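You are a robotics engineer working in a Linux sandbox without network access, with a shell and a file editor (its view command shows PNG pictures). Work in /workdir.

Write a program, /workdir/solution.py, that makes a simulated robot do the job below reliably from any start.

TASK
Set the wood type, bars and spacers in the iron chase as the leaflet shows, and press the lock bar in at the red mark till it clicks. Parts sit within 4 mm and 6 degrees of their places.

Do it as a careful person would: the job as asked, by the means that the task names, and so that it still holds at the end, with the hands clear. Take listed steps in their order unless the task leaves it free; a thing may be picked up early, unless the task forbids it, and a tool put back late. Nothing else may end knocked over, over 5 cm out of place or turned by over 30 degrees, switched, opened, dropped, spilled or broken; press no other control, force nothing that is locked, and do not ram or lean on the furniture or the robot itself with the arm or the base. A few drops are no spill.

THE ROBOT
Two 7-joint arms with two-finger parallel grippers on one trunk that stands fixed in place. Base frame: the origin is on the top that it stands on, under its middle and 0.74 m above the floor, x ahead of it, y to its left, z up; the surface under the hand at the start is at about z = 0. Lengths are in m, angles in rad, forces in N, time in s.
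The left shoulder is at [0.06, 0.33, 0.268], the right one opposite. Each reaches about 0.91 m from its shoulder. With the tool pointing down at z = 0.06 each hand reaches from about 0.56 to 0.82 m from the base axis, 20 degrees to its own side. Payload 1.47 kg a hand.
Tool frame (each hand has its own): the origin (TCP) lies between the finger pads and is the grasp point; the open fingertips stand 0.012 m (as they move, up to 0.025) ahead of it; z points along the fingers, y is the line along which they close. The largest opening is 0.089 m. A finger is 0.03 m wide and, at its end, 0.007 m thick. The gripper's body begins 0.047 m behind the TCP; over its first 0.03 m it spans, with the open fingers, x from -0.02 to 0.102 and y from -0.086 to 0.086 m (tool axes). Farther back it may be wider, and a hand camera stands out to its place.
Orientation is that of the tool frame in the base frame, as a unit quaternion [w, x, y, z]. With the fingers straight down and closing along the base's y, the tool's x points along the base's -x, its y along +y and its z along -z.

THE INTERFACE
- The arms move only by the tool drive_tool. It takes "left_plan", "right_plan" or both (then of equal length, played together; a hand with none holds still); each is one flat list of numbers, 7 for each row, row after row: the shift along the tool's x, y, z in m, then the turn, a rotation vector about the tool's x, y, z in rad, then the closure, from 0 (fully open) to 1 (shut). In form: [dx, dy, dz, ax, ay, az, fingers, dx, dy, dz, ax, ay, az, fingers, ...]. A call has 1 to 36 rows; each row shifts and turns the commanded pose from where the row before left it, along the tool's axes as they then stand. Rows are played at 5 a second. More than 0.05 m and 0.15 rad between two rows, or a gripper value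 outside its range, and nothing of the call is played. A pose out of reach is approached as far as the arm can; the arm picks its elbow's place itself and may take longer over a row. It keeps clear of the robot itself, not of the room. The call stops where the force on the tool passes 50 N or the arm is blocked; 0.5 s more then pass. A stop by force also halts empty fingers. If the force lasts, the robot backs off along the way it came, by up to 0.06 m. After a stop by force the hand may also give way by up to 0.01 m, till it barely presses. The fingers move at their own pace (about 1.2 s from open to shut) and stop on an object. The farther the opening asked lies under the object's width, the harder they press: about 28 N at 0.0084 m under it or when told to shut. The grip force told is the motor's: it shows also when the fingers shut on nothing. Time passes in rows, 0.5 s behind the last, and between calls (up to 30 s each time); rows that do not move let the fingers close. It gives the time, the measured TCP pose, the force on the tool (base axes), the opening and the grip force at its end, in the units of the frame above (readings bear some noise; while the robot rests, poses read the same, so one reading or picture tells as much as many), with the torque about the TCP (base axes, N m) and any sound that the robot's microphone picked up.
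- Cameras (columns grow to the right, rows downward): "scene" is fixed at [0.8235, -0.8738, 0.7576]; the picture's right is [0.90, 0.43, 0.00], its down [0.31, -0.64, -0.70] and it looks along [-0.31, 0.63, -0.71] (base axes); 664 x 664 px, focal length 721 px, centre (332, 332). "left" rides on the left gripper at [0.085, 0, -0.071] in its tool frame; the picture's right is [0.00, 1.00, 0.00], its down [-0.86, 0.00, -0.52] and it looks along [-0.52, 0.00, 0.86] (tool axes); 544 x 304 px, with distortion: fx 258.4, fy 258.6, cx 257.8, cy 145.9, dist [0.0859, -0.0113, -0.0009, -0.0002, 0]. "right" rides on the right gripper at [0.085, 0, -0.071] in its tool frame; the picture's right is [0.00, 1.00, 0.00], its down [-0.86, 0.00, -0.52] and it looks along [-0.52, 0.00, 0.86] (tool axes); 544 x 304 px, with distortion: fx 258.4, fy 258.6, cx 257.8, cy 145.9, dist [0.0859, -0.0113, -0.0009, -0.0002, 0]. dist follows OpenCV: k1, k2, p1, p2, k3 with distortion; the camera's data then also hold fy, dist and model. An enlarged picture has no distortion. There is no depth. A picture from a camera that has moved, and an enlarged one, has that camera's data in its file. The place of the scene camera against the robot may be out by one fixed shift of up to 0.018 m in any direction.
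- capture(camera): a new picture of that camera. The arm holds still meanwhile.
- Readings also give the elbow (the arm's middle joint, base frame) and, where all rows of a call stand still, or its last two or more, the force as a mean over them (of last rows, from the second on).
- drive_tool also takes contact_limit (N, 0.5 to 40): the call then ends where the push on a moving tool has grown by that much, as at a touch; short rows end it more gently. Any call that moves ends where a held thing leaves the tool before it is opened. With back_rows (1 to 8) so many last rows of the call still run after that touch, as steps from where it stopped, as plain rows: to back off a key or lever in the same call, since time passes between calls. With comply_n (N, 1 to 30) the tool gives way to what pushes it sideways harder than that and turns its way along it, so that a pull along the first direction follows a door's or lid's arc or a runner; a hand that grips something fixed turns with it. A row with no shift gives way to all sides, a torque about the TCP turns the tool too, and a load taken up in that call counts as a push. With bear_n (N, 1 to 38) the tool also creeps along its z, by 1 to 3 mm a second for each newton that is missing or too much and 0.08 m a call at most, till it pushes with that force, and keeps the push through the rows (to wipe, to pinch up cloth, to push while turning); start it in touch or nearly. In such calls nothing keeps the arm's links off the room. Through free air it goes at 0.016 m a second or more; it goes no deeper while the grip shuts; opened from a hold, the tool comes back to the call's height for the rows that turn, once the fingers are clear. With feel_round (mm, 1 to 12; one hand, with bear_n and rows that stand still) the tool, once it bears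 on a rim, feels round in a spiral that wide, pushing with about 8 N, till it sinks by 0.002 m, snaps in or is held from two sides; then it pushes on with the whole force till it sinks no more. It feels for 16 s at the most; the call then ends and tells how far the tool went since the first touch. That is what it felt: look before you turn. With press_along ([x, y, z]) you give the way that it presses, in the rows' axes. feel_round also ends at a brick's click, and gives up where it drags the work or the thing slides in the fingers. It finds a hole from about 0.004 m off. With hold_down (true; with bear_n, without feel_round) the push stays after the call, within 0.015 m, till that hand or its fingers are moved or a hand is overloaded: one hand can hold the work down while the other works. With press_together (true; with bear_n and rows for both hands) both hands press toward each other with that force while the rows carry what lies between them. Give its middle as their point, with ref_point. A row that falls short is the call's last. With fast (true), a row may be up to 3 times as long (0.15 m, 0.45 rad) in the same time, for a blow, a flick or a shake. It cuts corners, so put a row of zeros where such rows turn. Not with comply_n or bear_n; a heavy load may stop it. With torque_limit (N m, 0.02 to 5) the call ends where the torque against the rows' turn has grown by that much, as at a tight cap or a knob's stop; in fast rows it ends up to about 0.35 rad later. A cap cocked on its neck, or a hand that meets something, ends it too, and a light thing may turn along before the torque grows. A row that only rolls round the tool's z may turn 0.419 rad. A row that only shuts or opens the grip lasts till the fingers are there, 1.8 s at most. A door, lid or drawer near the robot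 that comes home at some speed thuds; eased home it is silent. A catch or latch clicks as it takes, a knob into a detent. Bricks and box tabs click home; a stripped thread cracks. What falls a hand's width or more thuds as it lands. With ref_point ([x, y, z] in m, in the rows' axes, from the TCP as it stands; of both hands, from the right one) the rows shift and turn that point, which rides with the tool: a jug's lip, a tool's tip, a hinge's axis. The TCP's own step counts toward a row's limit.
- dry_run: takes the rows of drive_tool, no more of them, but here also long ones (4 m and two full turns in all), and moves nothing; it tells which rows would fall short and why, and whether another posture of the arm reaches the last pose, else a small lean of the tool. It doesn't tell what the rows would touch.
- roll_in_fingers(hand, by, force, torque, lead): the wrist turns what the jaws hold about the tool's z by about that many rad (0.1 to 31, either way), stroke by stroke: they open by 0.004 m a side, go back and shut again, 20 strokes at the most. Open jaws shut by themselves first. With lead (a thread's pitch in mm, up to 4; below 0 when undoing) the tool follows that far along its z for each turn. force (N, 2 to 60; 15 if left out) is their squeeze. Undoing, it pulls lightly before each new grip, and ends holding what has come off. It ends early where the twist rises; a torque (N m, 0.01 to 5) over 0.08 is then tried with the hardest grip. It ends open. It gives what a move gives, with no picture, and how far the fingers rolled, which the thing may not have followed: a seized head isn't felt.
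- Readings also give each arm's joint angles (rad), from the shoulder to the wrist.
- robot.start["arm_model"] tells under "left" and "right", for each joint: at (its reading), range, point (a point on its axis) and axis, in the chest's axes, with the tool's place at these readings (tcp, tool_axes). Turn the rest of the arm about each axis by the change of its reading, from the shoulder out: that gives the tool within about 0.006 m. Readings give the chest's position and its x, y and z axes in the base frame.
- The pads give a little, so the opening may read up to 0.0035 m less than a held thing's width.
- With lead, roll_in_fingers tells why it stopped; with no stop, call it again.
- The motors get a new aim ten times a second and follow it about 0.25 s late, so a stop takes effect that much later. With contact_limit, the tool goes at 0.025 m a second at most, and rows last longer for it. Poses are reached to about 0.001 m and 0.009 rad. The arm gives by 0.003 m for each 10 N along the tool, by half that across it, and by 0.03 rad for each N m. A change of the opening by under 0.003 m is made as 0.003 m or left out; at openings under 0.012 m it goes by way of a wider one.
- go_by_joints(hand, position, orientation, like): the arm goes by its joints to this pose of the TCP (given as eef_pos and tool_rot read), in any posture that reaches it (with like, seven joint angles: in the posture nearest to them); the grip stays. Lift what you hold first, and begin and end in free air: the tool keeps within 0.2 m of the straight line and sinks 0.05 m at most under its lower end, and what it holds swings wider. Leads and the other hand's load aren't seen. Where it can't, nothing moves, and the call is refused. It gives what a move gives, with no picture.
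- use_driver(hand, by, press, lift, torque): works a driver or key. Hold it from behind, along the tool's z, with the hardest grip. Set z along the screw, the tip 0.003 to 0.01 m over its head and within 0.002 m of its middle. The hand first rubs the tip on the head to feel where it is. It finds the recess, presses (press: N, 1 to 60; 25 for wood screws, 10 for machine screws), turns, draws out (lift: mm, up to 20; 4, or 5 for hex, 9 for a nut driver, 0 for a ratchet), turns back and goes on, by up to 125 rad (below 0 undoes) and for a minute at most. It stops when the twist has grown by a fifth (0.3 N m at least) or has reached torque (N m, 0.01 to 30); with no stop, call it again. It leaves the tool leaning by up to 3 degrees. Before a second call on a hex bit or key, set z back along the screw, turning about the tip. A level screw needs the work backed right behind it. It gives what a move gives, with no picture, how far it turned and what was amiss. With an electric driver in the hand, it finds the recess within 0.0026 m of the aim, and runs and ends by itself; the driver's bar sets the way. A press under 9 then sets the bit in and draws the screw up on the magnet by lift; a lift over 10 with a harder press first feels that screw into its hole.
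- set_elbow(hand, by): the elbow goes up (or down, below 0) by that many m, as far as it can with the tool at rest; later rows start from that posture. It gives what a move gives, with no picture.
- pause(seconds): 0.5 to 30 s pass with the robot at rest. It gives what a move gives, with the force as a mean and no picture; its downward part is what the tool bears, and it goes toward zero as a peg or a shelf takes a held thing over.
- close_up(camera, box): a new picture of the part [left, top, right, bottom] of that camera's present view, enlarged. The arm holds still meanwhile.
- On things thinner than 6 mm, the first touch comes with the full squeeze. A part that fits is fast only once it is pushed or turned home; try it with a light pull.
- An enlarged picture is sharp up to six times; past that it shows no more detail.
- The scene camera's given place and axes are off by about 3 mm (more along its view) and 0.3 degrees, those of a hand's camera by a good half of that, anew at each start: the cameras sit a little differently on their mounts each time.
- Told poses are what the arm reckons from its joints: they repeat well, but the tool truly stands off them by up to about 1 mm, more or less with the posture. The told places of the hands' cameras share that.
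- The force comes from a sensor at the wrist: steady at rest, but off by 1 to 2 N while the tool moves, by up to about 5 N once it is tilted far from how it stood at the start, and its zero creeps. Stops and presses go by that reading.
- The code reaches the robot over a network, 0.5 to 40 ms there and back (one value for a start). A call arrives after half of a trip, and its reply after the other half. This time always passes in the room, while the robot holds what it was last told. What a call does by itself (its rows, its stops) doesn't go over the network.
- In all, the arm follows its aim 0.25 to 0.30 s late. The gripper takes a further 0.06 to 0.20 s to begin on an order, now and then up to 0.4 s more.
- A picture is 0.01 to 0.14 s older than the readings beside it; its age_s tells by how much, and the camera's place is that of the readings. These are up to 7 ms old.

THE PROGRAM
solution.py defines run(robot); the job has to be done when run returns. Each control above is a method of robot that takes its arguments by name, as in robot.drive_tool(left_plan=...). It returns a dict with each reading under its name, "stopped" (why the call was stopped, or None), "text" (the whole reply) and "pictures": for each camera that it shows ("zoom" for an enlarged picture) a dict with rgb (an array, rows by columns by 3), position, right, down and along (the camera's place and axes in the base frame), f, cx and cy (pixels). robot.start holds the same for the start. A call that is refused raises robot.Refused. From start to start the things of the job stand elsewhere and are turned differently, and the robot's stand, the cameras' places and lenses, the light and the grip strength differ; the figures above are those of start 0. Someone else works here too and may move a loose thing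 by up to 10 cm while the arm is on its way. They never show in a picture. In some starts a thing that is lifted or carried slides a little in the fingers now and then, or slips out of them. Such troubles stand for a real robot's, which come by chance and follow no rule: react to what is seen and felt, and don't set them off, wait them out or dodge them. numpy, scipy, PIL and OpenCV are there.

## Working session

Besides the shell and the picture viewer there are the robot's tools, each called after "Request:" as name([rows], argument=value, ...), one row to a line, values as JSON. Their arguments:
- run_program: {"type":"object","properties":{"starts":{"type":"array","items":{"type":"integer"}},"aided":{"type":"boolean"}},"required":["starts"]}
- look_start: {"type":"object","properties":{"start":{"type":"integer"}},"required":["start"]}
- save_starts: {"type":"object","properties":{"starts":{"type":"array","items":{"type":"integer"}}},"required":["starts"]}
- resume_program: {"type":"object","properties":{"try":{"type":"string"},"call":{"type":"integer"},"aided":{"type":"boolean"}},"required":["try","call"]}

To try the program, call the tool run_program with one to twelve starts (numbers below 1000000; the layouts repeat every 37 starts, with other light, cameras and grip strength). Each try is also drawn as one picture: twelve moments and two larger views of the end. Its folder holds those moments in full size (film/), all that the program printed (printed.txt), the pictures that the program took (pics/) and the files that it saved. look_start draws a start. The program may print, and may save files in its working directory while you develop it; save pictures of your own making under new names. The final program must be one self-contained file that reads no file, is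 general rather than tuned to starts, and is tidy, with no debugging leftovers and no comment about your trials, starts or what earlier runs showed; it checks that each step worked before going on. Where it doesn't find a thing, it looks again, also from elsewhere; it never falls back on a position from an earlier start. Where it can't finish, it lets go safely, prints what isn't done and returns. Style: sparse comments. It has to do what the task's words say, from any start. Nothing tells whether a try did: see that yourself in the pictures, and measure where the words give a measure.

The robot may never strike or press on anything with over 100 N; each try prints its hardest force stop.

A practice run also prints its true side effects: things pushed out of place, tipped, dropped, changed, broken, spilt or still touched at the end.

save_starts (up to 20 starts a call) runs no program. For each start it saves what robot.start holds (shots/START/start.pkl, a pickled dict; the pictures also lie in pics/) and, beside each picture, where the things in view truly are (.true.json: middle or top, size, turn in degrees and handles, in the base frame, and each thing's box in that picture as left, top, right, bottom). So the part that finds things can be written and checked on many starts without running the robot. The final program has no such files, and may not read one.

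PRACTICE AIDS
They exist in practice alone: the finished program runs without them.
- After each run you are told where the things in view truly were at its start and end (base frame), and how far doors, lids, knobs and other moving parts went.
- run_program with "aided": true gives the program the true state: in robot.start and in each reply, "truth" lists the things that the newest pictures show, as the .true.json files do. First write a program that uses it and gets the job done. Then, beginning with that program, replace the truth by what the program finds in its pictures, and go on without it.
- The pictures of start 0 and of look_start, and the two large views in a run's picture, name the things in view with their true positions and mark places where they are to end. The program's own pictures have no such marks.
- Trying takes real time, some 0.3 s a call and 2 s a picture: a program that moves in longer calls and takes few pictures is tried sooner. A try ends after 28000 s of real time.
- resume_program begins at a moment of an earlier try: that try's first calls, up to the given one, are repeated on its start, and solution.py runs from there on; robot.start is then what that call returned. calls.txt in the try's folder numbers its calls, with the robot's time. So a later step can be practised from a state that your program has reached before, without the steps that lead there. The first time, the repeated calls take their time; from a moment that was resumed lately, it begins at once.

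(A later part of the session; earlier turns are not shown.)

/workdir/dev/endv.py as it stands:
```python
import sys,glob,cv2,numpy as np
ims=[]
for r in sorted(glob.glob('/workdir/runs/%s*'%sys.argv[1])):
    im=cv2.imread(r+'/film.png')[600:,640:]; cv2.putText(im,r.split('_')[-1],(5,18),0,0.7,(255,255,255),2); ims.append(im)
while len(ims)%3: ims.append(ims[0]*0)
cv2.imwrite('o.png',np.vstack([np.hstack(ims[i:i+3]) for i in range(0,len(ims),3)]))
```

View /workdir/dev/o.png

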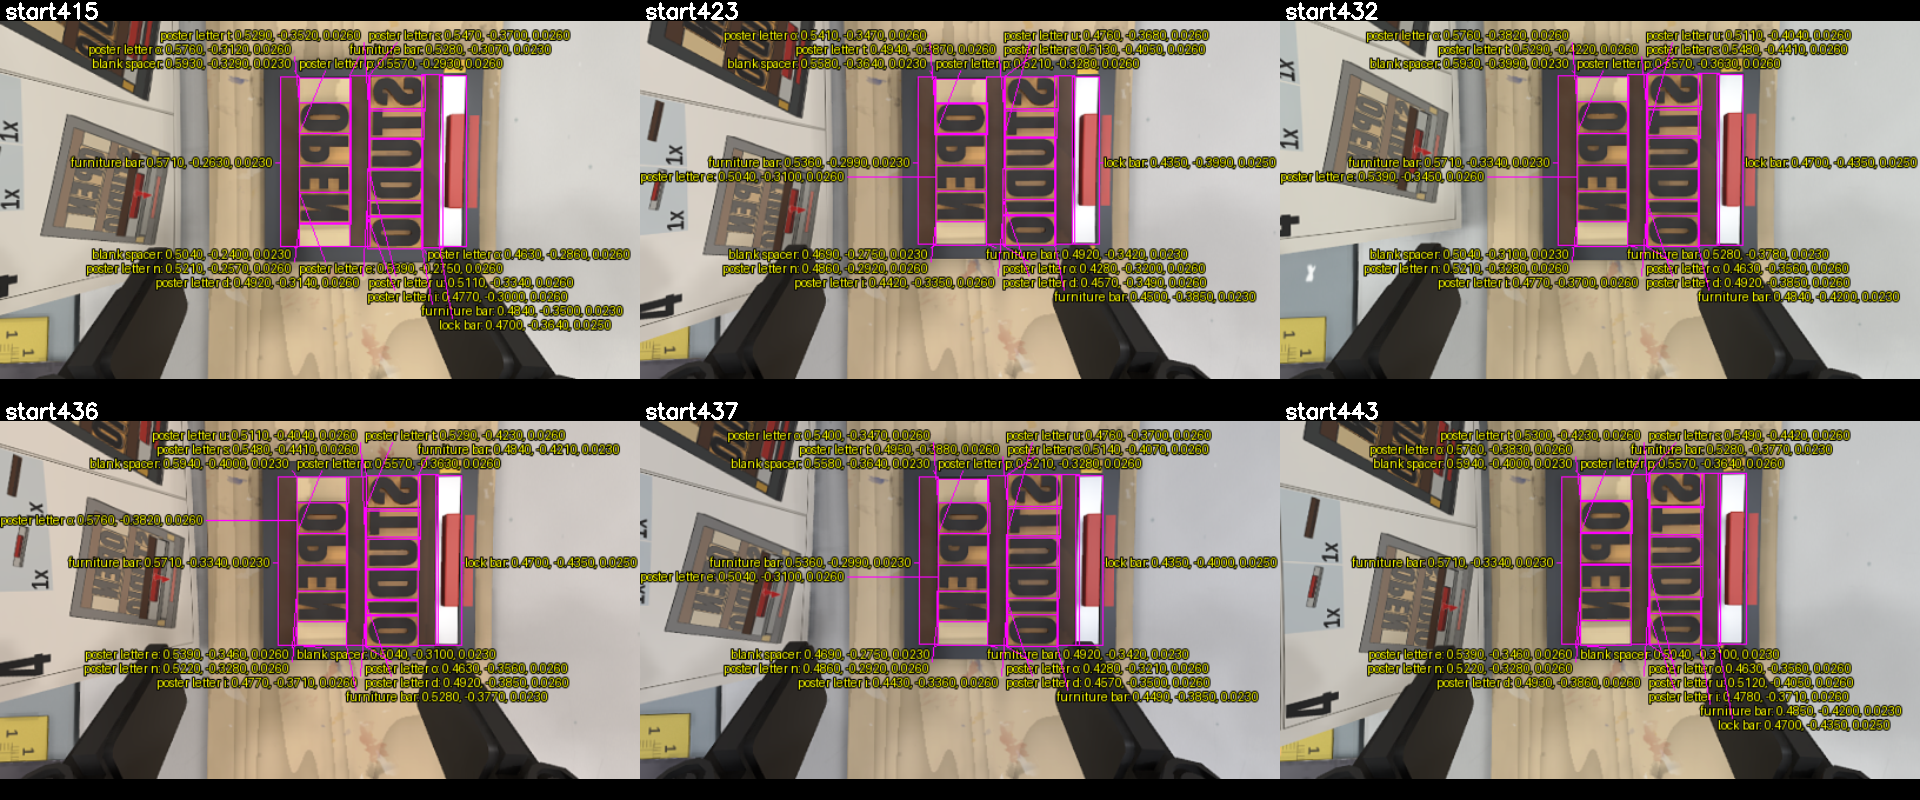

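Request:
run_program(starts=[1036,1037,1038,1039,1040,1041])

```text
start 1036: the program ran to its end; ended at 978 s after 576 calls; force stops 0; side effects: none; picture: runs/046_start1036/film.png
truly, at the start (base frame, m): furniture bar middle [0.331, -0.178, 0.018], turned -45.0 degrees; blank spacer middle [0.696, -0.371, 0.018], turned -145.0 degrees; poster letter o middle [0.811, -0.46, 0.021], turned -123.0 degrees; poster letter p middle [0.442, -0.162, 0.021], turned 179.0 degrees; poster letter e middle [0.375, -0.059, 0.021], turned -102.0 degrees; poster letter n middle [0.769, -0.525, 0.021], turned -48.0 degrees; blank spacer middle [0.703, -0.454, 0.018], turned -39.0 degrees; furniture bar middle [0.656, -0.503, 0.018], turned -45.0 degrees; poster letter s middle [0.506, -0.129, 0.021], turned 88.0 degrees; poster letter t middle [0.645, -0.423, 0.021], turned 84.0 degrees; poster letter u middle [0.435, -0.077, 0.021], turned -41.0 degrees; poster letter d middle [0.757, -0.4, 0.021], turned -42.0 degrees; poster letter i middle [0.298, -0.034, 0.021], turned 137.0 degrees; poster letter o middle [0.368, -0.139, 0.021], turned -168.0 degrees; furniture bar middle [0.315, -0.244, 0.018], turned 131.0 degrees; lock bar middle [0.608, -0.553, 0.02], turned -62.0 degrees
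truly, at the end (base frame, m): furniture bar middle [0.527, -0.307, 0.023], turned 135.0 degrees; blank spacer middle [0.504, -0.24, 0.023], turned -45.0 degrees; poster letter o middle [0.463, -0.285, 0.026], turned -45.0 degrees; poster letter p middle [0.557, -0.292, 0.026], turned -45.0 degrees; poster letter e middle [0.539, -0.275, 0.026], turned -45.0 degrees; poster letter n middle [0.521, -0.257, 0.026], turned 135.0 degrees; blank spacer middle [0.593, -0.329, 0.023], turned -45.0 degrees; furniture bar middle [0.484, -0.35, 0.023], turned -45.0 degrees; poster letter s middle [0.548, -0.371, 0.026], turned -45.0 degrees; poster letter t middle [0.53, -0.352, 0.026], turned -45.0 degrees; poster letter u middle [0.511, -0.334, 0.026], turned -45.0 degrees; poster letter d middle [0.492, -0.315, 0.026], turned -45.0 degrees; poster letter i middle [0.477, -0.3, 0.026], turned 135.0 degrees; poster letter o middle [0.576, -0.311, 0.026], turned -45.0 degrees; furniture bar middle [0.571, -0.263, 0.023], turned 135.0 degrees; lock bar middle [0.47, -0.364, 0.025], turned -45.0 degrees
Setback: the bar has slid in the fingers.
The forme is set and the lock bar has clicked.

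start 1037: the program ran to its end; ended at 970 s after 564 calls; force stops 0; side effects: none; picture: runs/046_start1037/film.png
truly, at the start (base frame, m): furniture bar middle [0.366, -0.214, 0.018], turned -45.0 degrees; blank spacer middle [0.745, -0.387, 0.018], turned -47.0 degrees; poster letter o middle [0.841, -0.483, 0.021], turned -53.0 degrees; poster letter p middle [0.464, -0.215, 0.021], turned -45.0 degrees; poster letter e middle [0.375, -0.042, 0.021], turned 91.0 degrees; poster letter n middle [0.815, -0.541, 0.021], turned -152.0 degrees; blank spacer middle [0.738, -0.489, 0.018], turned -39.0 degrees; furniture bar middle [0.692, -0.539, 0.018], turned -45.0 degrees; poster letter s middle [0.497, -0.121, 0.021], turned 170.0 degrees; poster letter t middle [0.69, -0.441, 0.021], turned -45.0 degrees; poster letter u middle [0.441, -0.083, 0.021], turned 176.0 degrees; poster letter d middle [0.793, -0.435, 0.021], turned -42.0 degrees; poster letter i middle [0.392, -0.133, 0.021], turned -59.0 degrees; poster letter o middle [0.416, -0.167, 0.021], turned -45.0 degrees; furniture bar middle [0.32, -0.269, 0.018], turned -78.0 degrees; lock bar middle [0.648, -0.628, 0.018], turned -67.0 degrees
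truly, at the end (base frame, m): furniture bar middle [0.606, -0.299, 0.023], turned 135.0 degrees; blank spacer middle [0.54, -0.275, 0.023], turned -45.0 degrees; poster letter o middle [0.498, -0.321, 0.026], turned -45.0 degrees; poster letter p middle [0.593, -0.328, 0.026], turned -45.0 degrees; poster letter e middle [0.574, -0.31, 0.026], turned -45.0 degrees; poster letter n middle [0.557, -0.292, 0.026], turned -45.0 degrees; blank spacer middle [0.629, -0.365, 0.023], turned -45.0 degrees; furniture bar middle [0.563, -0.342, 0.023], turned -45.0 degrees; poster letter s middle [0.583, -0.406, 0.026], turned -45.0 degrees; poster letter t middle [0.564, -0.387, 0.026], turned -45.0 degrees; poster letter u middle [0.546, -0.369, 0.026], turned -45.0 degrees; poster letter d middle [0.527, -0.35, 0.026], turned -45.0 degrees; poster letter i middle [0.513, -0.335, 0.026], turned -45.0 degrees; poster letter o middle [0.612, -0.348, 0.026], turned 135.0 degrees; furniture bar middle [0.519, -0.385, 0.023], turned 135.0 degrees; lock bar middle [0.506, -0.4, 0.025], turned -45.0 degrees
The forme is set and the lock bar has clicked.

start 1038: the program ran to its end; ended at 939 s after 551 calls; force stops 0; side effects: none; picture: runs/046_start1038/film.png
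truly, at the start (base frame, m): furniture bar middle [0.331, -0.249, 0.018], turned -45.0 degrees; blank spacer middle [0.673, -0.409, 0.018], turned -22.0 degrees; poster letter o middle [0.822, -0.552, 0.021], turned 51.0 degrees; poster letter p middle [0.437, -0.289, 0.021], turned 120.0 degrees; poster letter e middle [0.349, -0.045, 0.021], turned 17.0 degrees; poster letter n middle [0.79, -0.59, 0.021], turned -123.0 degrees; blank spacer middle [0.703, -0.525, 0.018], turned -39.0 degrees; furniture bar middle [0.663, -0.564, 0.018], turned 128.0 degrees; poster letter s middle [0.483, -0.196, 0.021], turned -47.0 degrees; poster letter t middle [0.655, -0.477, 0.021], turned -45.0 degrees; poster letter u middle [0.312, -0.101, 0.021], turned 97.0 degrees; poster letter d middle [0.771, -0.485, 0.021], turned -67.0 degrees; poster letter i middle [0.31, -0.182, 0.021], turned 47.0 degrees; poster letter o middle [0.394, -0.223, 0.021], turned 29.0 degrees; furniture bar middle [0.295, -0.285, 0.018], turned -45.0 degrees; lock bar middle [0.62, -0.61, 0.02], turned -45.0 degrees
truly, at the end (base frame, m): furniture bar middle [0.528, -0.378, 0.023], turned 135.0 degrees; blank spacer middle [0.504, -0.311, 0.023], turned -45.0 degrees; poster letter o middle [0.463, -0.356, 0.026], turned 135.0 degrees; poster letter p middle [0.558, -0.364, 0.026], turned -45.0 degrees; poster letter e middle [0.54, -0.346, 0.026], turned -45.0 degrees; poster letter n middle [0.522, -0.328, 0.026], turned 135.0 degrees; blank spacer middle [0.593, -0.4, 0.023], turned -45.0 degrees; furniture bar middle [0.571, -0.334, 0.023], turned 135.0 degrees; poster letter s middle [0.548, -0.441, 0.026], turned -45.0 degrees; poster letter t middle [0.529, -0.423, 0.026],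 turned -45.0 degrees; poster letter u middle [0.511, -0.404, 0.026], turned -45.0 degrees; poster letter d middle [0.492, -0.385, 0.026], turned -45.0 degrees; poster letter i middle [0.477, -0.371, 0.026], turned 135.0 degrees; poster letter o middle [0.577, -0.383, 0.026], turned -45.0 degrees; furniture bar middle [0.484, -0.421, 0.023], turned -45.0 degrees; lock bar middle [0.47, -0.435, 0.025], turned -45.0 degrees
The forme is set and the lock bar has clicked.

start 1039: the program ran to its end; ended at 947 s after 561 calls; force stops 0; side effects: none; picture: runs/046_start1039/film.png
truly, at the start (base frame, m): furniture bar middle [0.331, -0.178, 0.018], turned -45.0 degrees; blank spacer middle [0.683, -0.331, 0.018], turned 141.0 degrees; poster letter o middle [0.834, -0.537, 0.021], turned -135.0 degrees; poster letter p middle [0.429, -0.18, 0.021], turned -45.0 degrees; poster letter e middle [0.401, -0.019, 0.021], turned -92.0 degrees; poster letter n middle [0.771, -0.495, 0.021], turned -117.0 degrees; blank spacer middle [0.703, -0.454, 0.018], turned -39.0 degrees; furniture bar middle [0.656, -0.503, 0.018], turned -45.0 degrees; poster letter s middle [0.503, -0.143, 0.021], turned -172.0 degrees; poster letter t middle [0.655, -0.406, 0.021], turned -45.0 degrees; poster letter u middle [0.248, -0.083, 0.021], turned 9.0 degrees; poster letter d middle [0.757, -0.4, 0.021], turned -42.0 degrees; poster letter i middle [0.332, -0.083, 0.021], turned -45.0 degrees; poster letter o middle [0.38, -0.132, 0.021], turned -45.0 degrees; furniture bar middle [0.295, -0.214, 0.018], turned -45.0 degrees; lock bar middle [0.624, -0.569, 0.02], turned -64.0 degrees
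truly, at the end (base frame, m): furniture bar middle [0.571, -0.264, 0.023], turned -45.0 degrees; blank spacer middle [0.504, -0.24, 0.023], turned 135.0 degrees; poster letter o middle [0.463, -0.285, 0.026], turned 135.0 degrees; poster letter p middle [0.557, -0.293, 0.026], turned -45.0 degrees; poster letter e middle [0.54, -0.275, 0.026], turned -45.0 degrees; poster letter n middle [0.522, -0.257, 0.026], turned 135.0 degrees; blank spacer middle [0.594, -0.329, 0.023], turned -45.0 degrees; furniture bar middle [0.528, -0.307, 0.023], turned 135.0 degrees; poster letter s middle [0.547, -0.371, 0.026], turned -45.0 degrees; poster letter t middle [0.529, -0.352, 0.026], turned -45.0 degrees; poster letter u middle [0.511, -0.334, 0.026], turned -45.0 degrees; poster letter d middle [0.492, -0.315, 0.026], turned -45.0 degrees; poster letter i middle [0.477, -0.3, 0.026], turned -45.0 degrees; poster letter o middle [0.576, -0.312, 0.026], turned -45.0 degrees; furniture bar middle [0.484, -0.351, 0.023], turned 135.0 degrees; lock bar middle [0.47, -0.364, 0.025], turned -45.0 degrees
Setback: the N slipped from the fingers.
Setback: a move was cut short (stopped in row 15 (right hand): the held thing left the tool; the commanded pose is now the measured one).
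The forme is set and the lock bar has clicked.

start 1040: the program ran to its end; ended at 911 s after 536 calls; force stops 0; side effects: none; picture: runs/046_start1040/film.png
truly, at the start (base frame, m): furniture bar middle [0.314, -0.164, 0.018], turned 138.0 degrees; blank spacer middle [0.709, -0.351, 0.018], turned -47.0 degrees; poster letter o middle [0.805, -0.448, 0.021], turned -53.0 degrees; poster letter p middle [0.429, -0.18, 0.021], turned -45.0 degrees; poster letter e middle [0.373, -0.02, 0.021], turned -48.0 degrees; poster letter n middle [0.763, -0.496, 0.021], turned 166.0 degrees; blank spacer middle [0.703, -0.454, 0.018], turned -39.0 degrees; furniture bar middle [0.656, -0.503, 0.018], turned -45.0 degrees; poster letter s middle [0.494, -0.107, 0.021], turned 153.0 degrees; poster letter t middle [0.655, -0.406, 0.021], turned -45.0 degrees; poster letter u middle [0.435, -0.077, 0.021], turned -41.0 degrees; poster letter d middle [0.757, -0.4, 0.021], turned -42.0 degrees; poster letter i middle [0.277, -0.051, 0.021], turned -96.0 degrees; poster letter o middle [0.397, -0.12, 0.021], turned -151.0 degrees; furniture bar middle [0.295, -0.214, 0.018], turned -45.0 degrees; lock bar middle [0.558, -0.532, 0.019], turned -178.0 degrees
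truly, at the end (base frame, m): furniture bar middle [0.485, -0.35, 0.023], turned 135.0 degrees; blank spacer middle [0.504, -0.24, 0.023], turned -45.0 degrees; poster letter o middle [0.464, -0.286, 0.026], turned 135.0 degrees; poster letter p middle [0.557, -0.293, 0.026], turned -45.0 degrees; poster letter e middle [0.539, -0.275, 0.026], turned -45.0 degrees; poster letter n middle [0.521, -0.257, 0.026], turned -45.0 degrees; blank spacer middle [0.594, -0.329, 0.023], turned -45.0 degrees; furniture bar middle [0.571, -0.264, 0.023], turned -45.0 degrees; poster letter s middle [0.549, -0.37, 0.026], turned -45.0 degrees; poster letter t middle [0.53, -0.352, 0.026], turned -45.0 degrees; poster letter u middle [0.512, -0.334, 0.026], turned -45.0 degrees; poster letter d middle [0.493, -0.315, 0.026], turned -45.0 degrees; poster letter i middle [0.478, -0.3, 0.026], turned -45.0 degrees; poster letter o middle [0.576, -0.312, 0.026], turned 135.0 degrees; furniture bar middle [0.528, -0.307, 0.023], turned 135.0 degrees; lock bar middle [0.471, -0.364, 0.025], turned 135.0 degrees
The forme is set and the lock bar has clicked.

start 1041: the program ran to its end; ended at 888 s after 534 calls; force stops 0; side effects: none; picture: runs/046_start1041/film.png
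truly, at the start (base frame, m): furniture bar middle [0.331, -0.178, 0.018], turned -45.0 degrees; blank spacer middle [0.709, -0.351, 0.018], turned -47.0 degrees; poster letter o middle [0.818, -0.496, 0.021], turned -49.0 degrees; poster letter p middle [0.429, -0.169, 0.021], turned 161.0 degrees; poster letter e middle [0.374, -0.056, 0.021], turned 117.0 degrees; poster letter n middle [0.788, -0.592, 0.021], turned -80.0 degrees; blank spacer middle [0.706, -0.475, 0.018], turned -19.0 degrees; furniture bar middle [0.656, -0.503, 0.018], turned -45.0 degrees; poster letter s middle [0.485, -0.099, 0.021], turned 142.0 degrees; poster letter t middle [0.655, -0.406, 0.021], turned -45.0 degrees; poster letter u middle [0.435, -0.077, 0.021], turned -41.0 degrees; poster letter d middle [0.757, -0.4, 0.021], turned -42.0 degrees; poster letter i middle [0.32, -0.112, 0.021], turned 38.0 degrees; poster letter o middle [0.38, -0.132, 0.021], turned -45.0 degrees; furniture bar middle [0.257, -0.216, 0.018], turned -38.0 degrees; lock bar middle [0.599, -0.552, 0.02], turned 102.0 degrees
truly, at the end (base frame, m): furniture bar middle [0.528, -0.307, 0.023], turned -45.0 degrees; blank spacer middle [0.504, -0.24, 0.023], turned 135.0 degrees; poster letter o middle [0.463, -0.285, 0.026], turned -45.0 degrees; poster letter p middle [0.557, -0.293, 0.026], turned -45.0 degrees; poster letter e middle [0.54, -0.275, 0.026], turned -45.0 degrees; poster letter n middle [0.522, -0.257, 0.026], turned -45.0 degrees; blank spacer middle [0.594, -0.329, 0.023], turned -45.0 degrees; furniture bar middle [0.571, -0.263, 0.023], turned -45.0 degrees; poster letter s middle [0.548, -0.37, 0.026], turned -45.0 degrees; poster letter t middle [0.529, -0.351, 0.026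], turned -45.0 degrees; poster letter u middle [0.511, -0.333, 0.026], turned -45.0 degrees; poster letter d middle [0.492, -0.314, 0.026], turned -45.0 degrees; poster letter i middle [0.477, -0.3, 0.026], turned -45.0 degrees; poster letter o middle [0.576, -0.312, 0.026], turned -45.0 degrees; furniture bar middle [0.485, -0.35, 0.023], turned 135.0 degrees; lock bar middle [0.47, -0.364, 0.025], turned 135.0 degrees
The forme is set and the lock bar has clicked.
```

```bash
cd /workdir; md5sum solution.py dev/final_v5.py; wc -l solution.py; cd dev; python3 endv.py 046
```

```text
9061b4f7624a31c47d6532207589e609  solution.py
9061b4f7624a31c47d6532207589e609  dev/final_v5.py
2005 solution.py
```

View /workdir/dev/o.png

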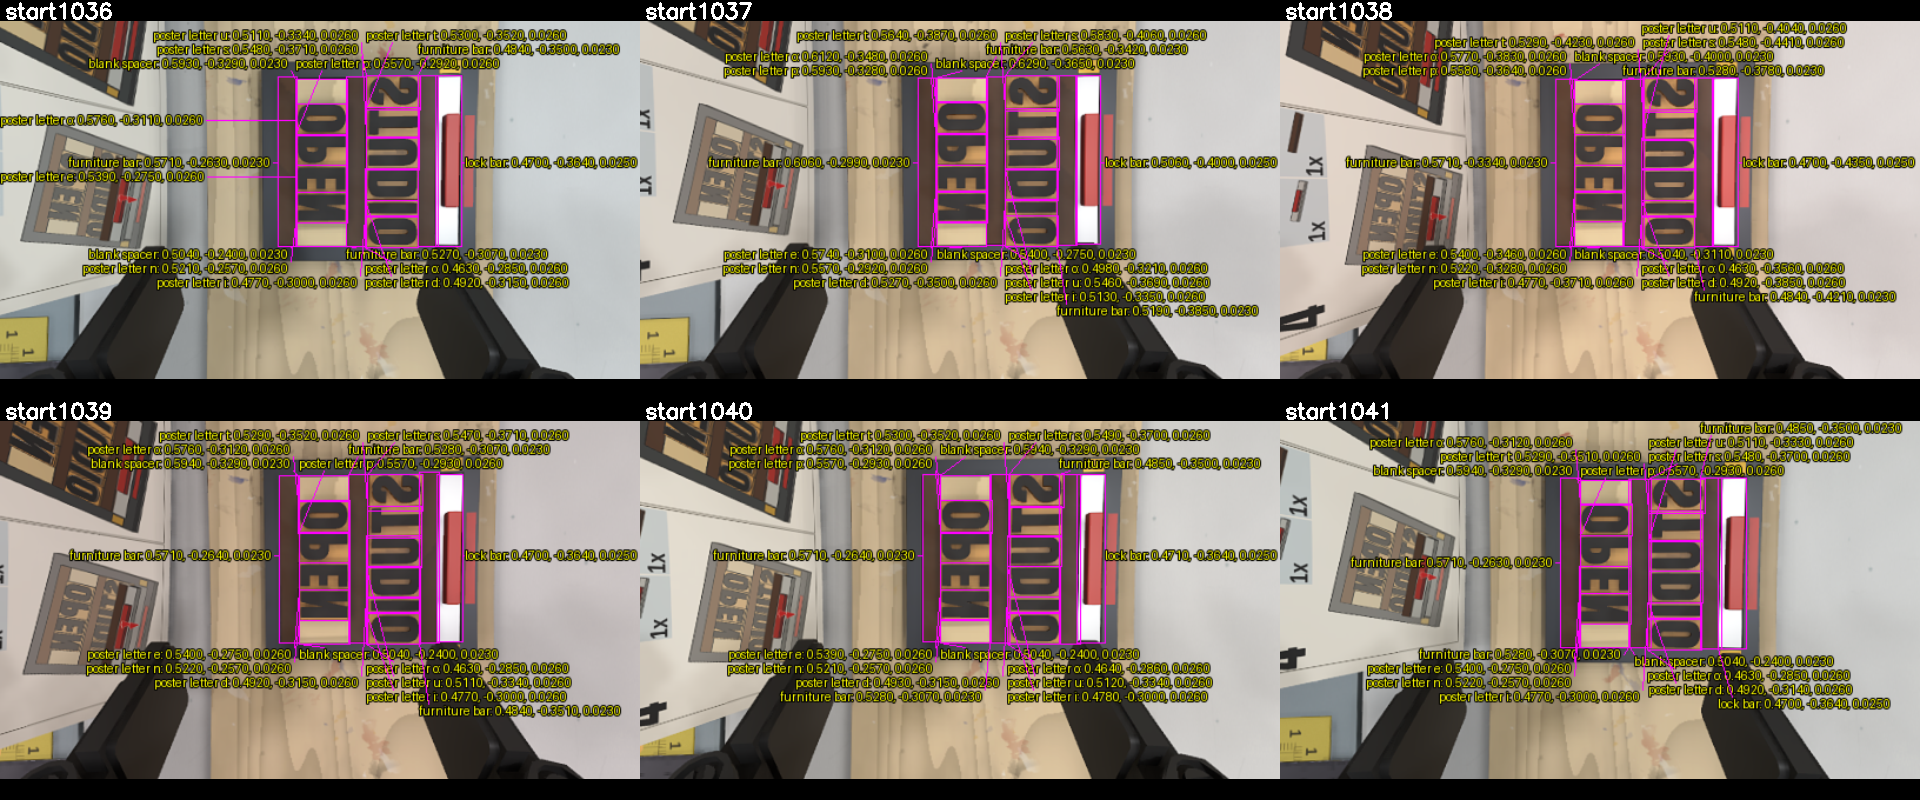

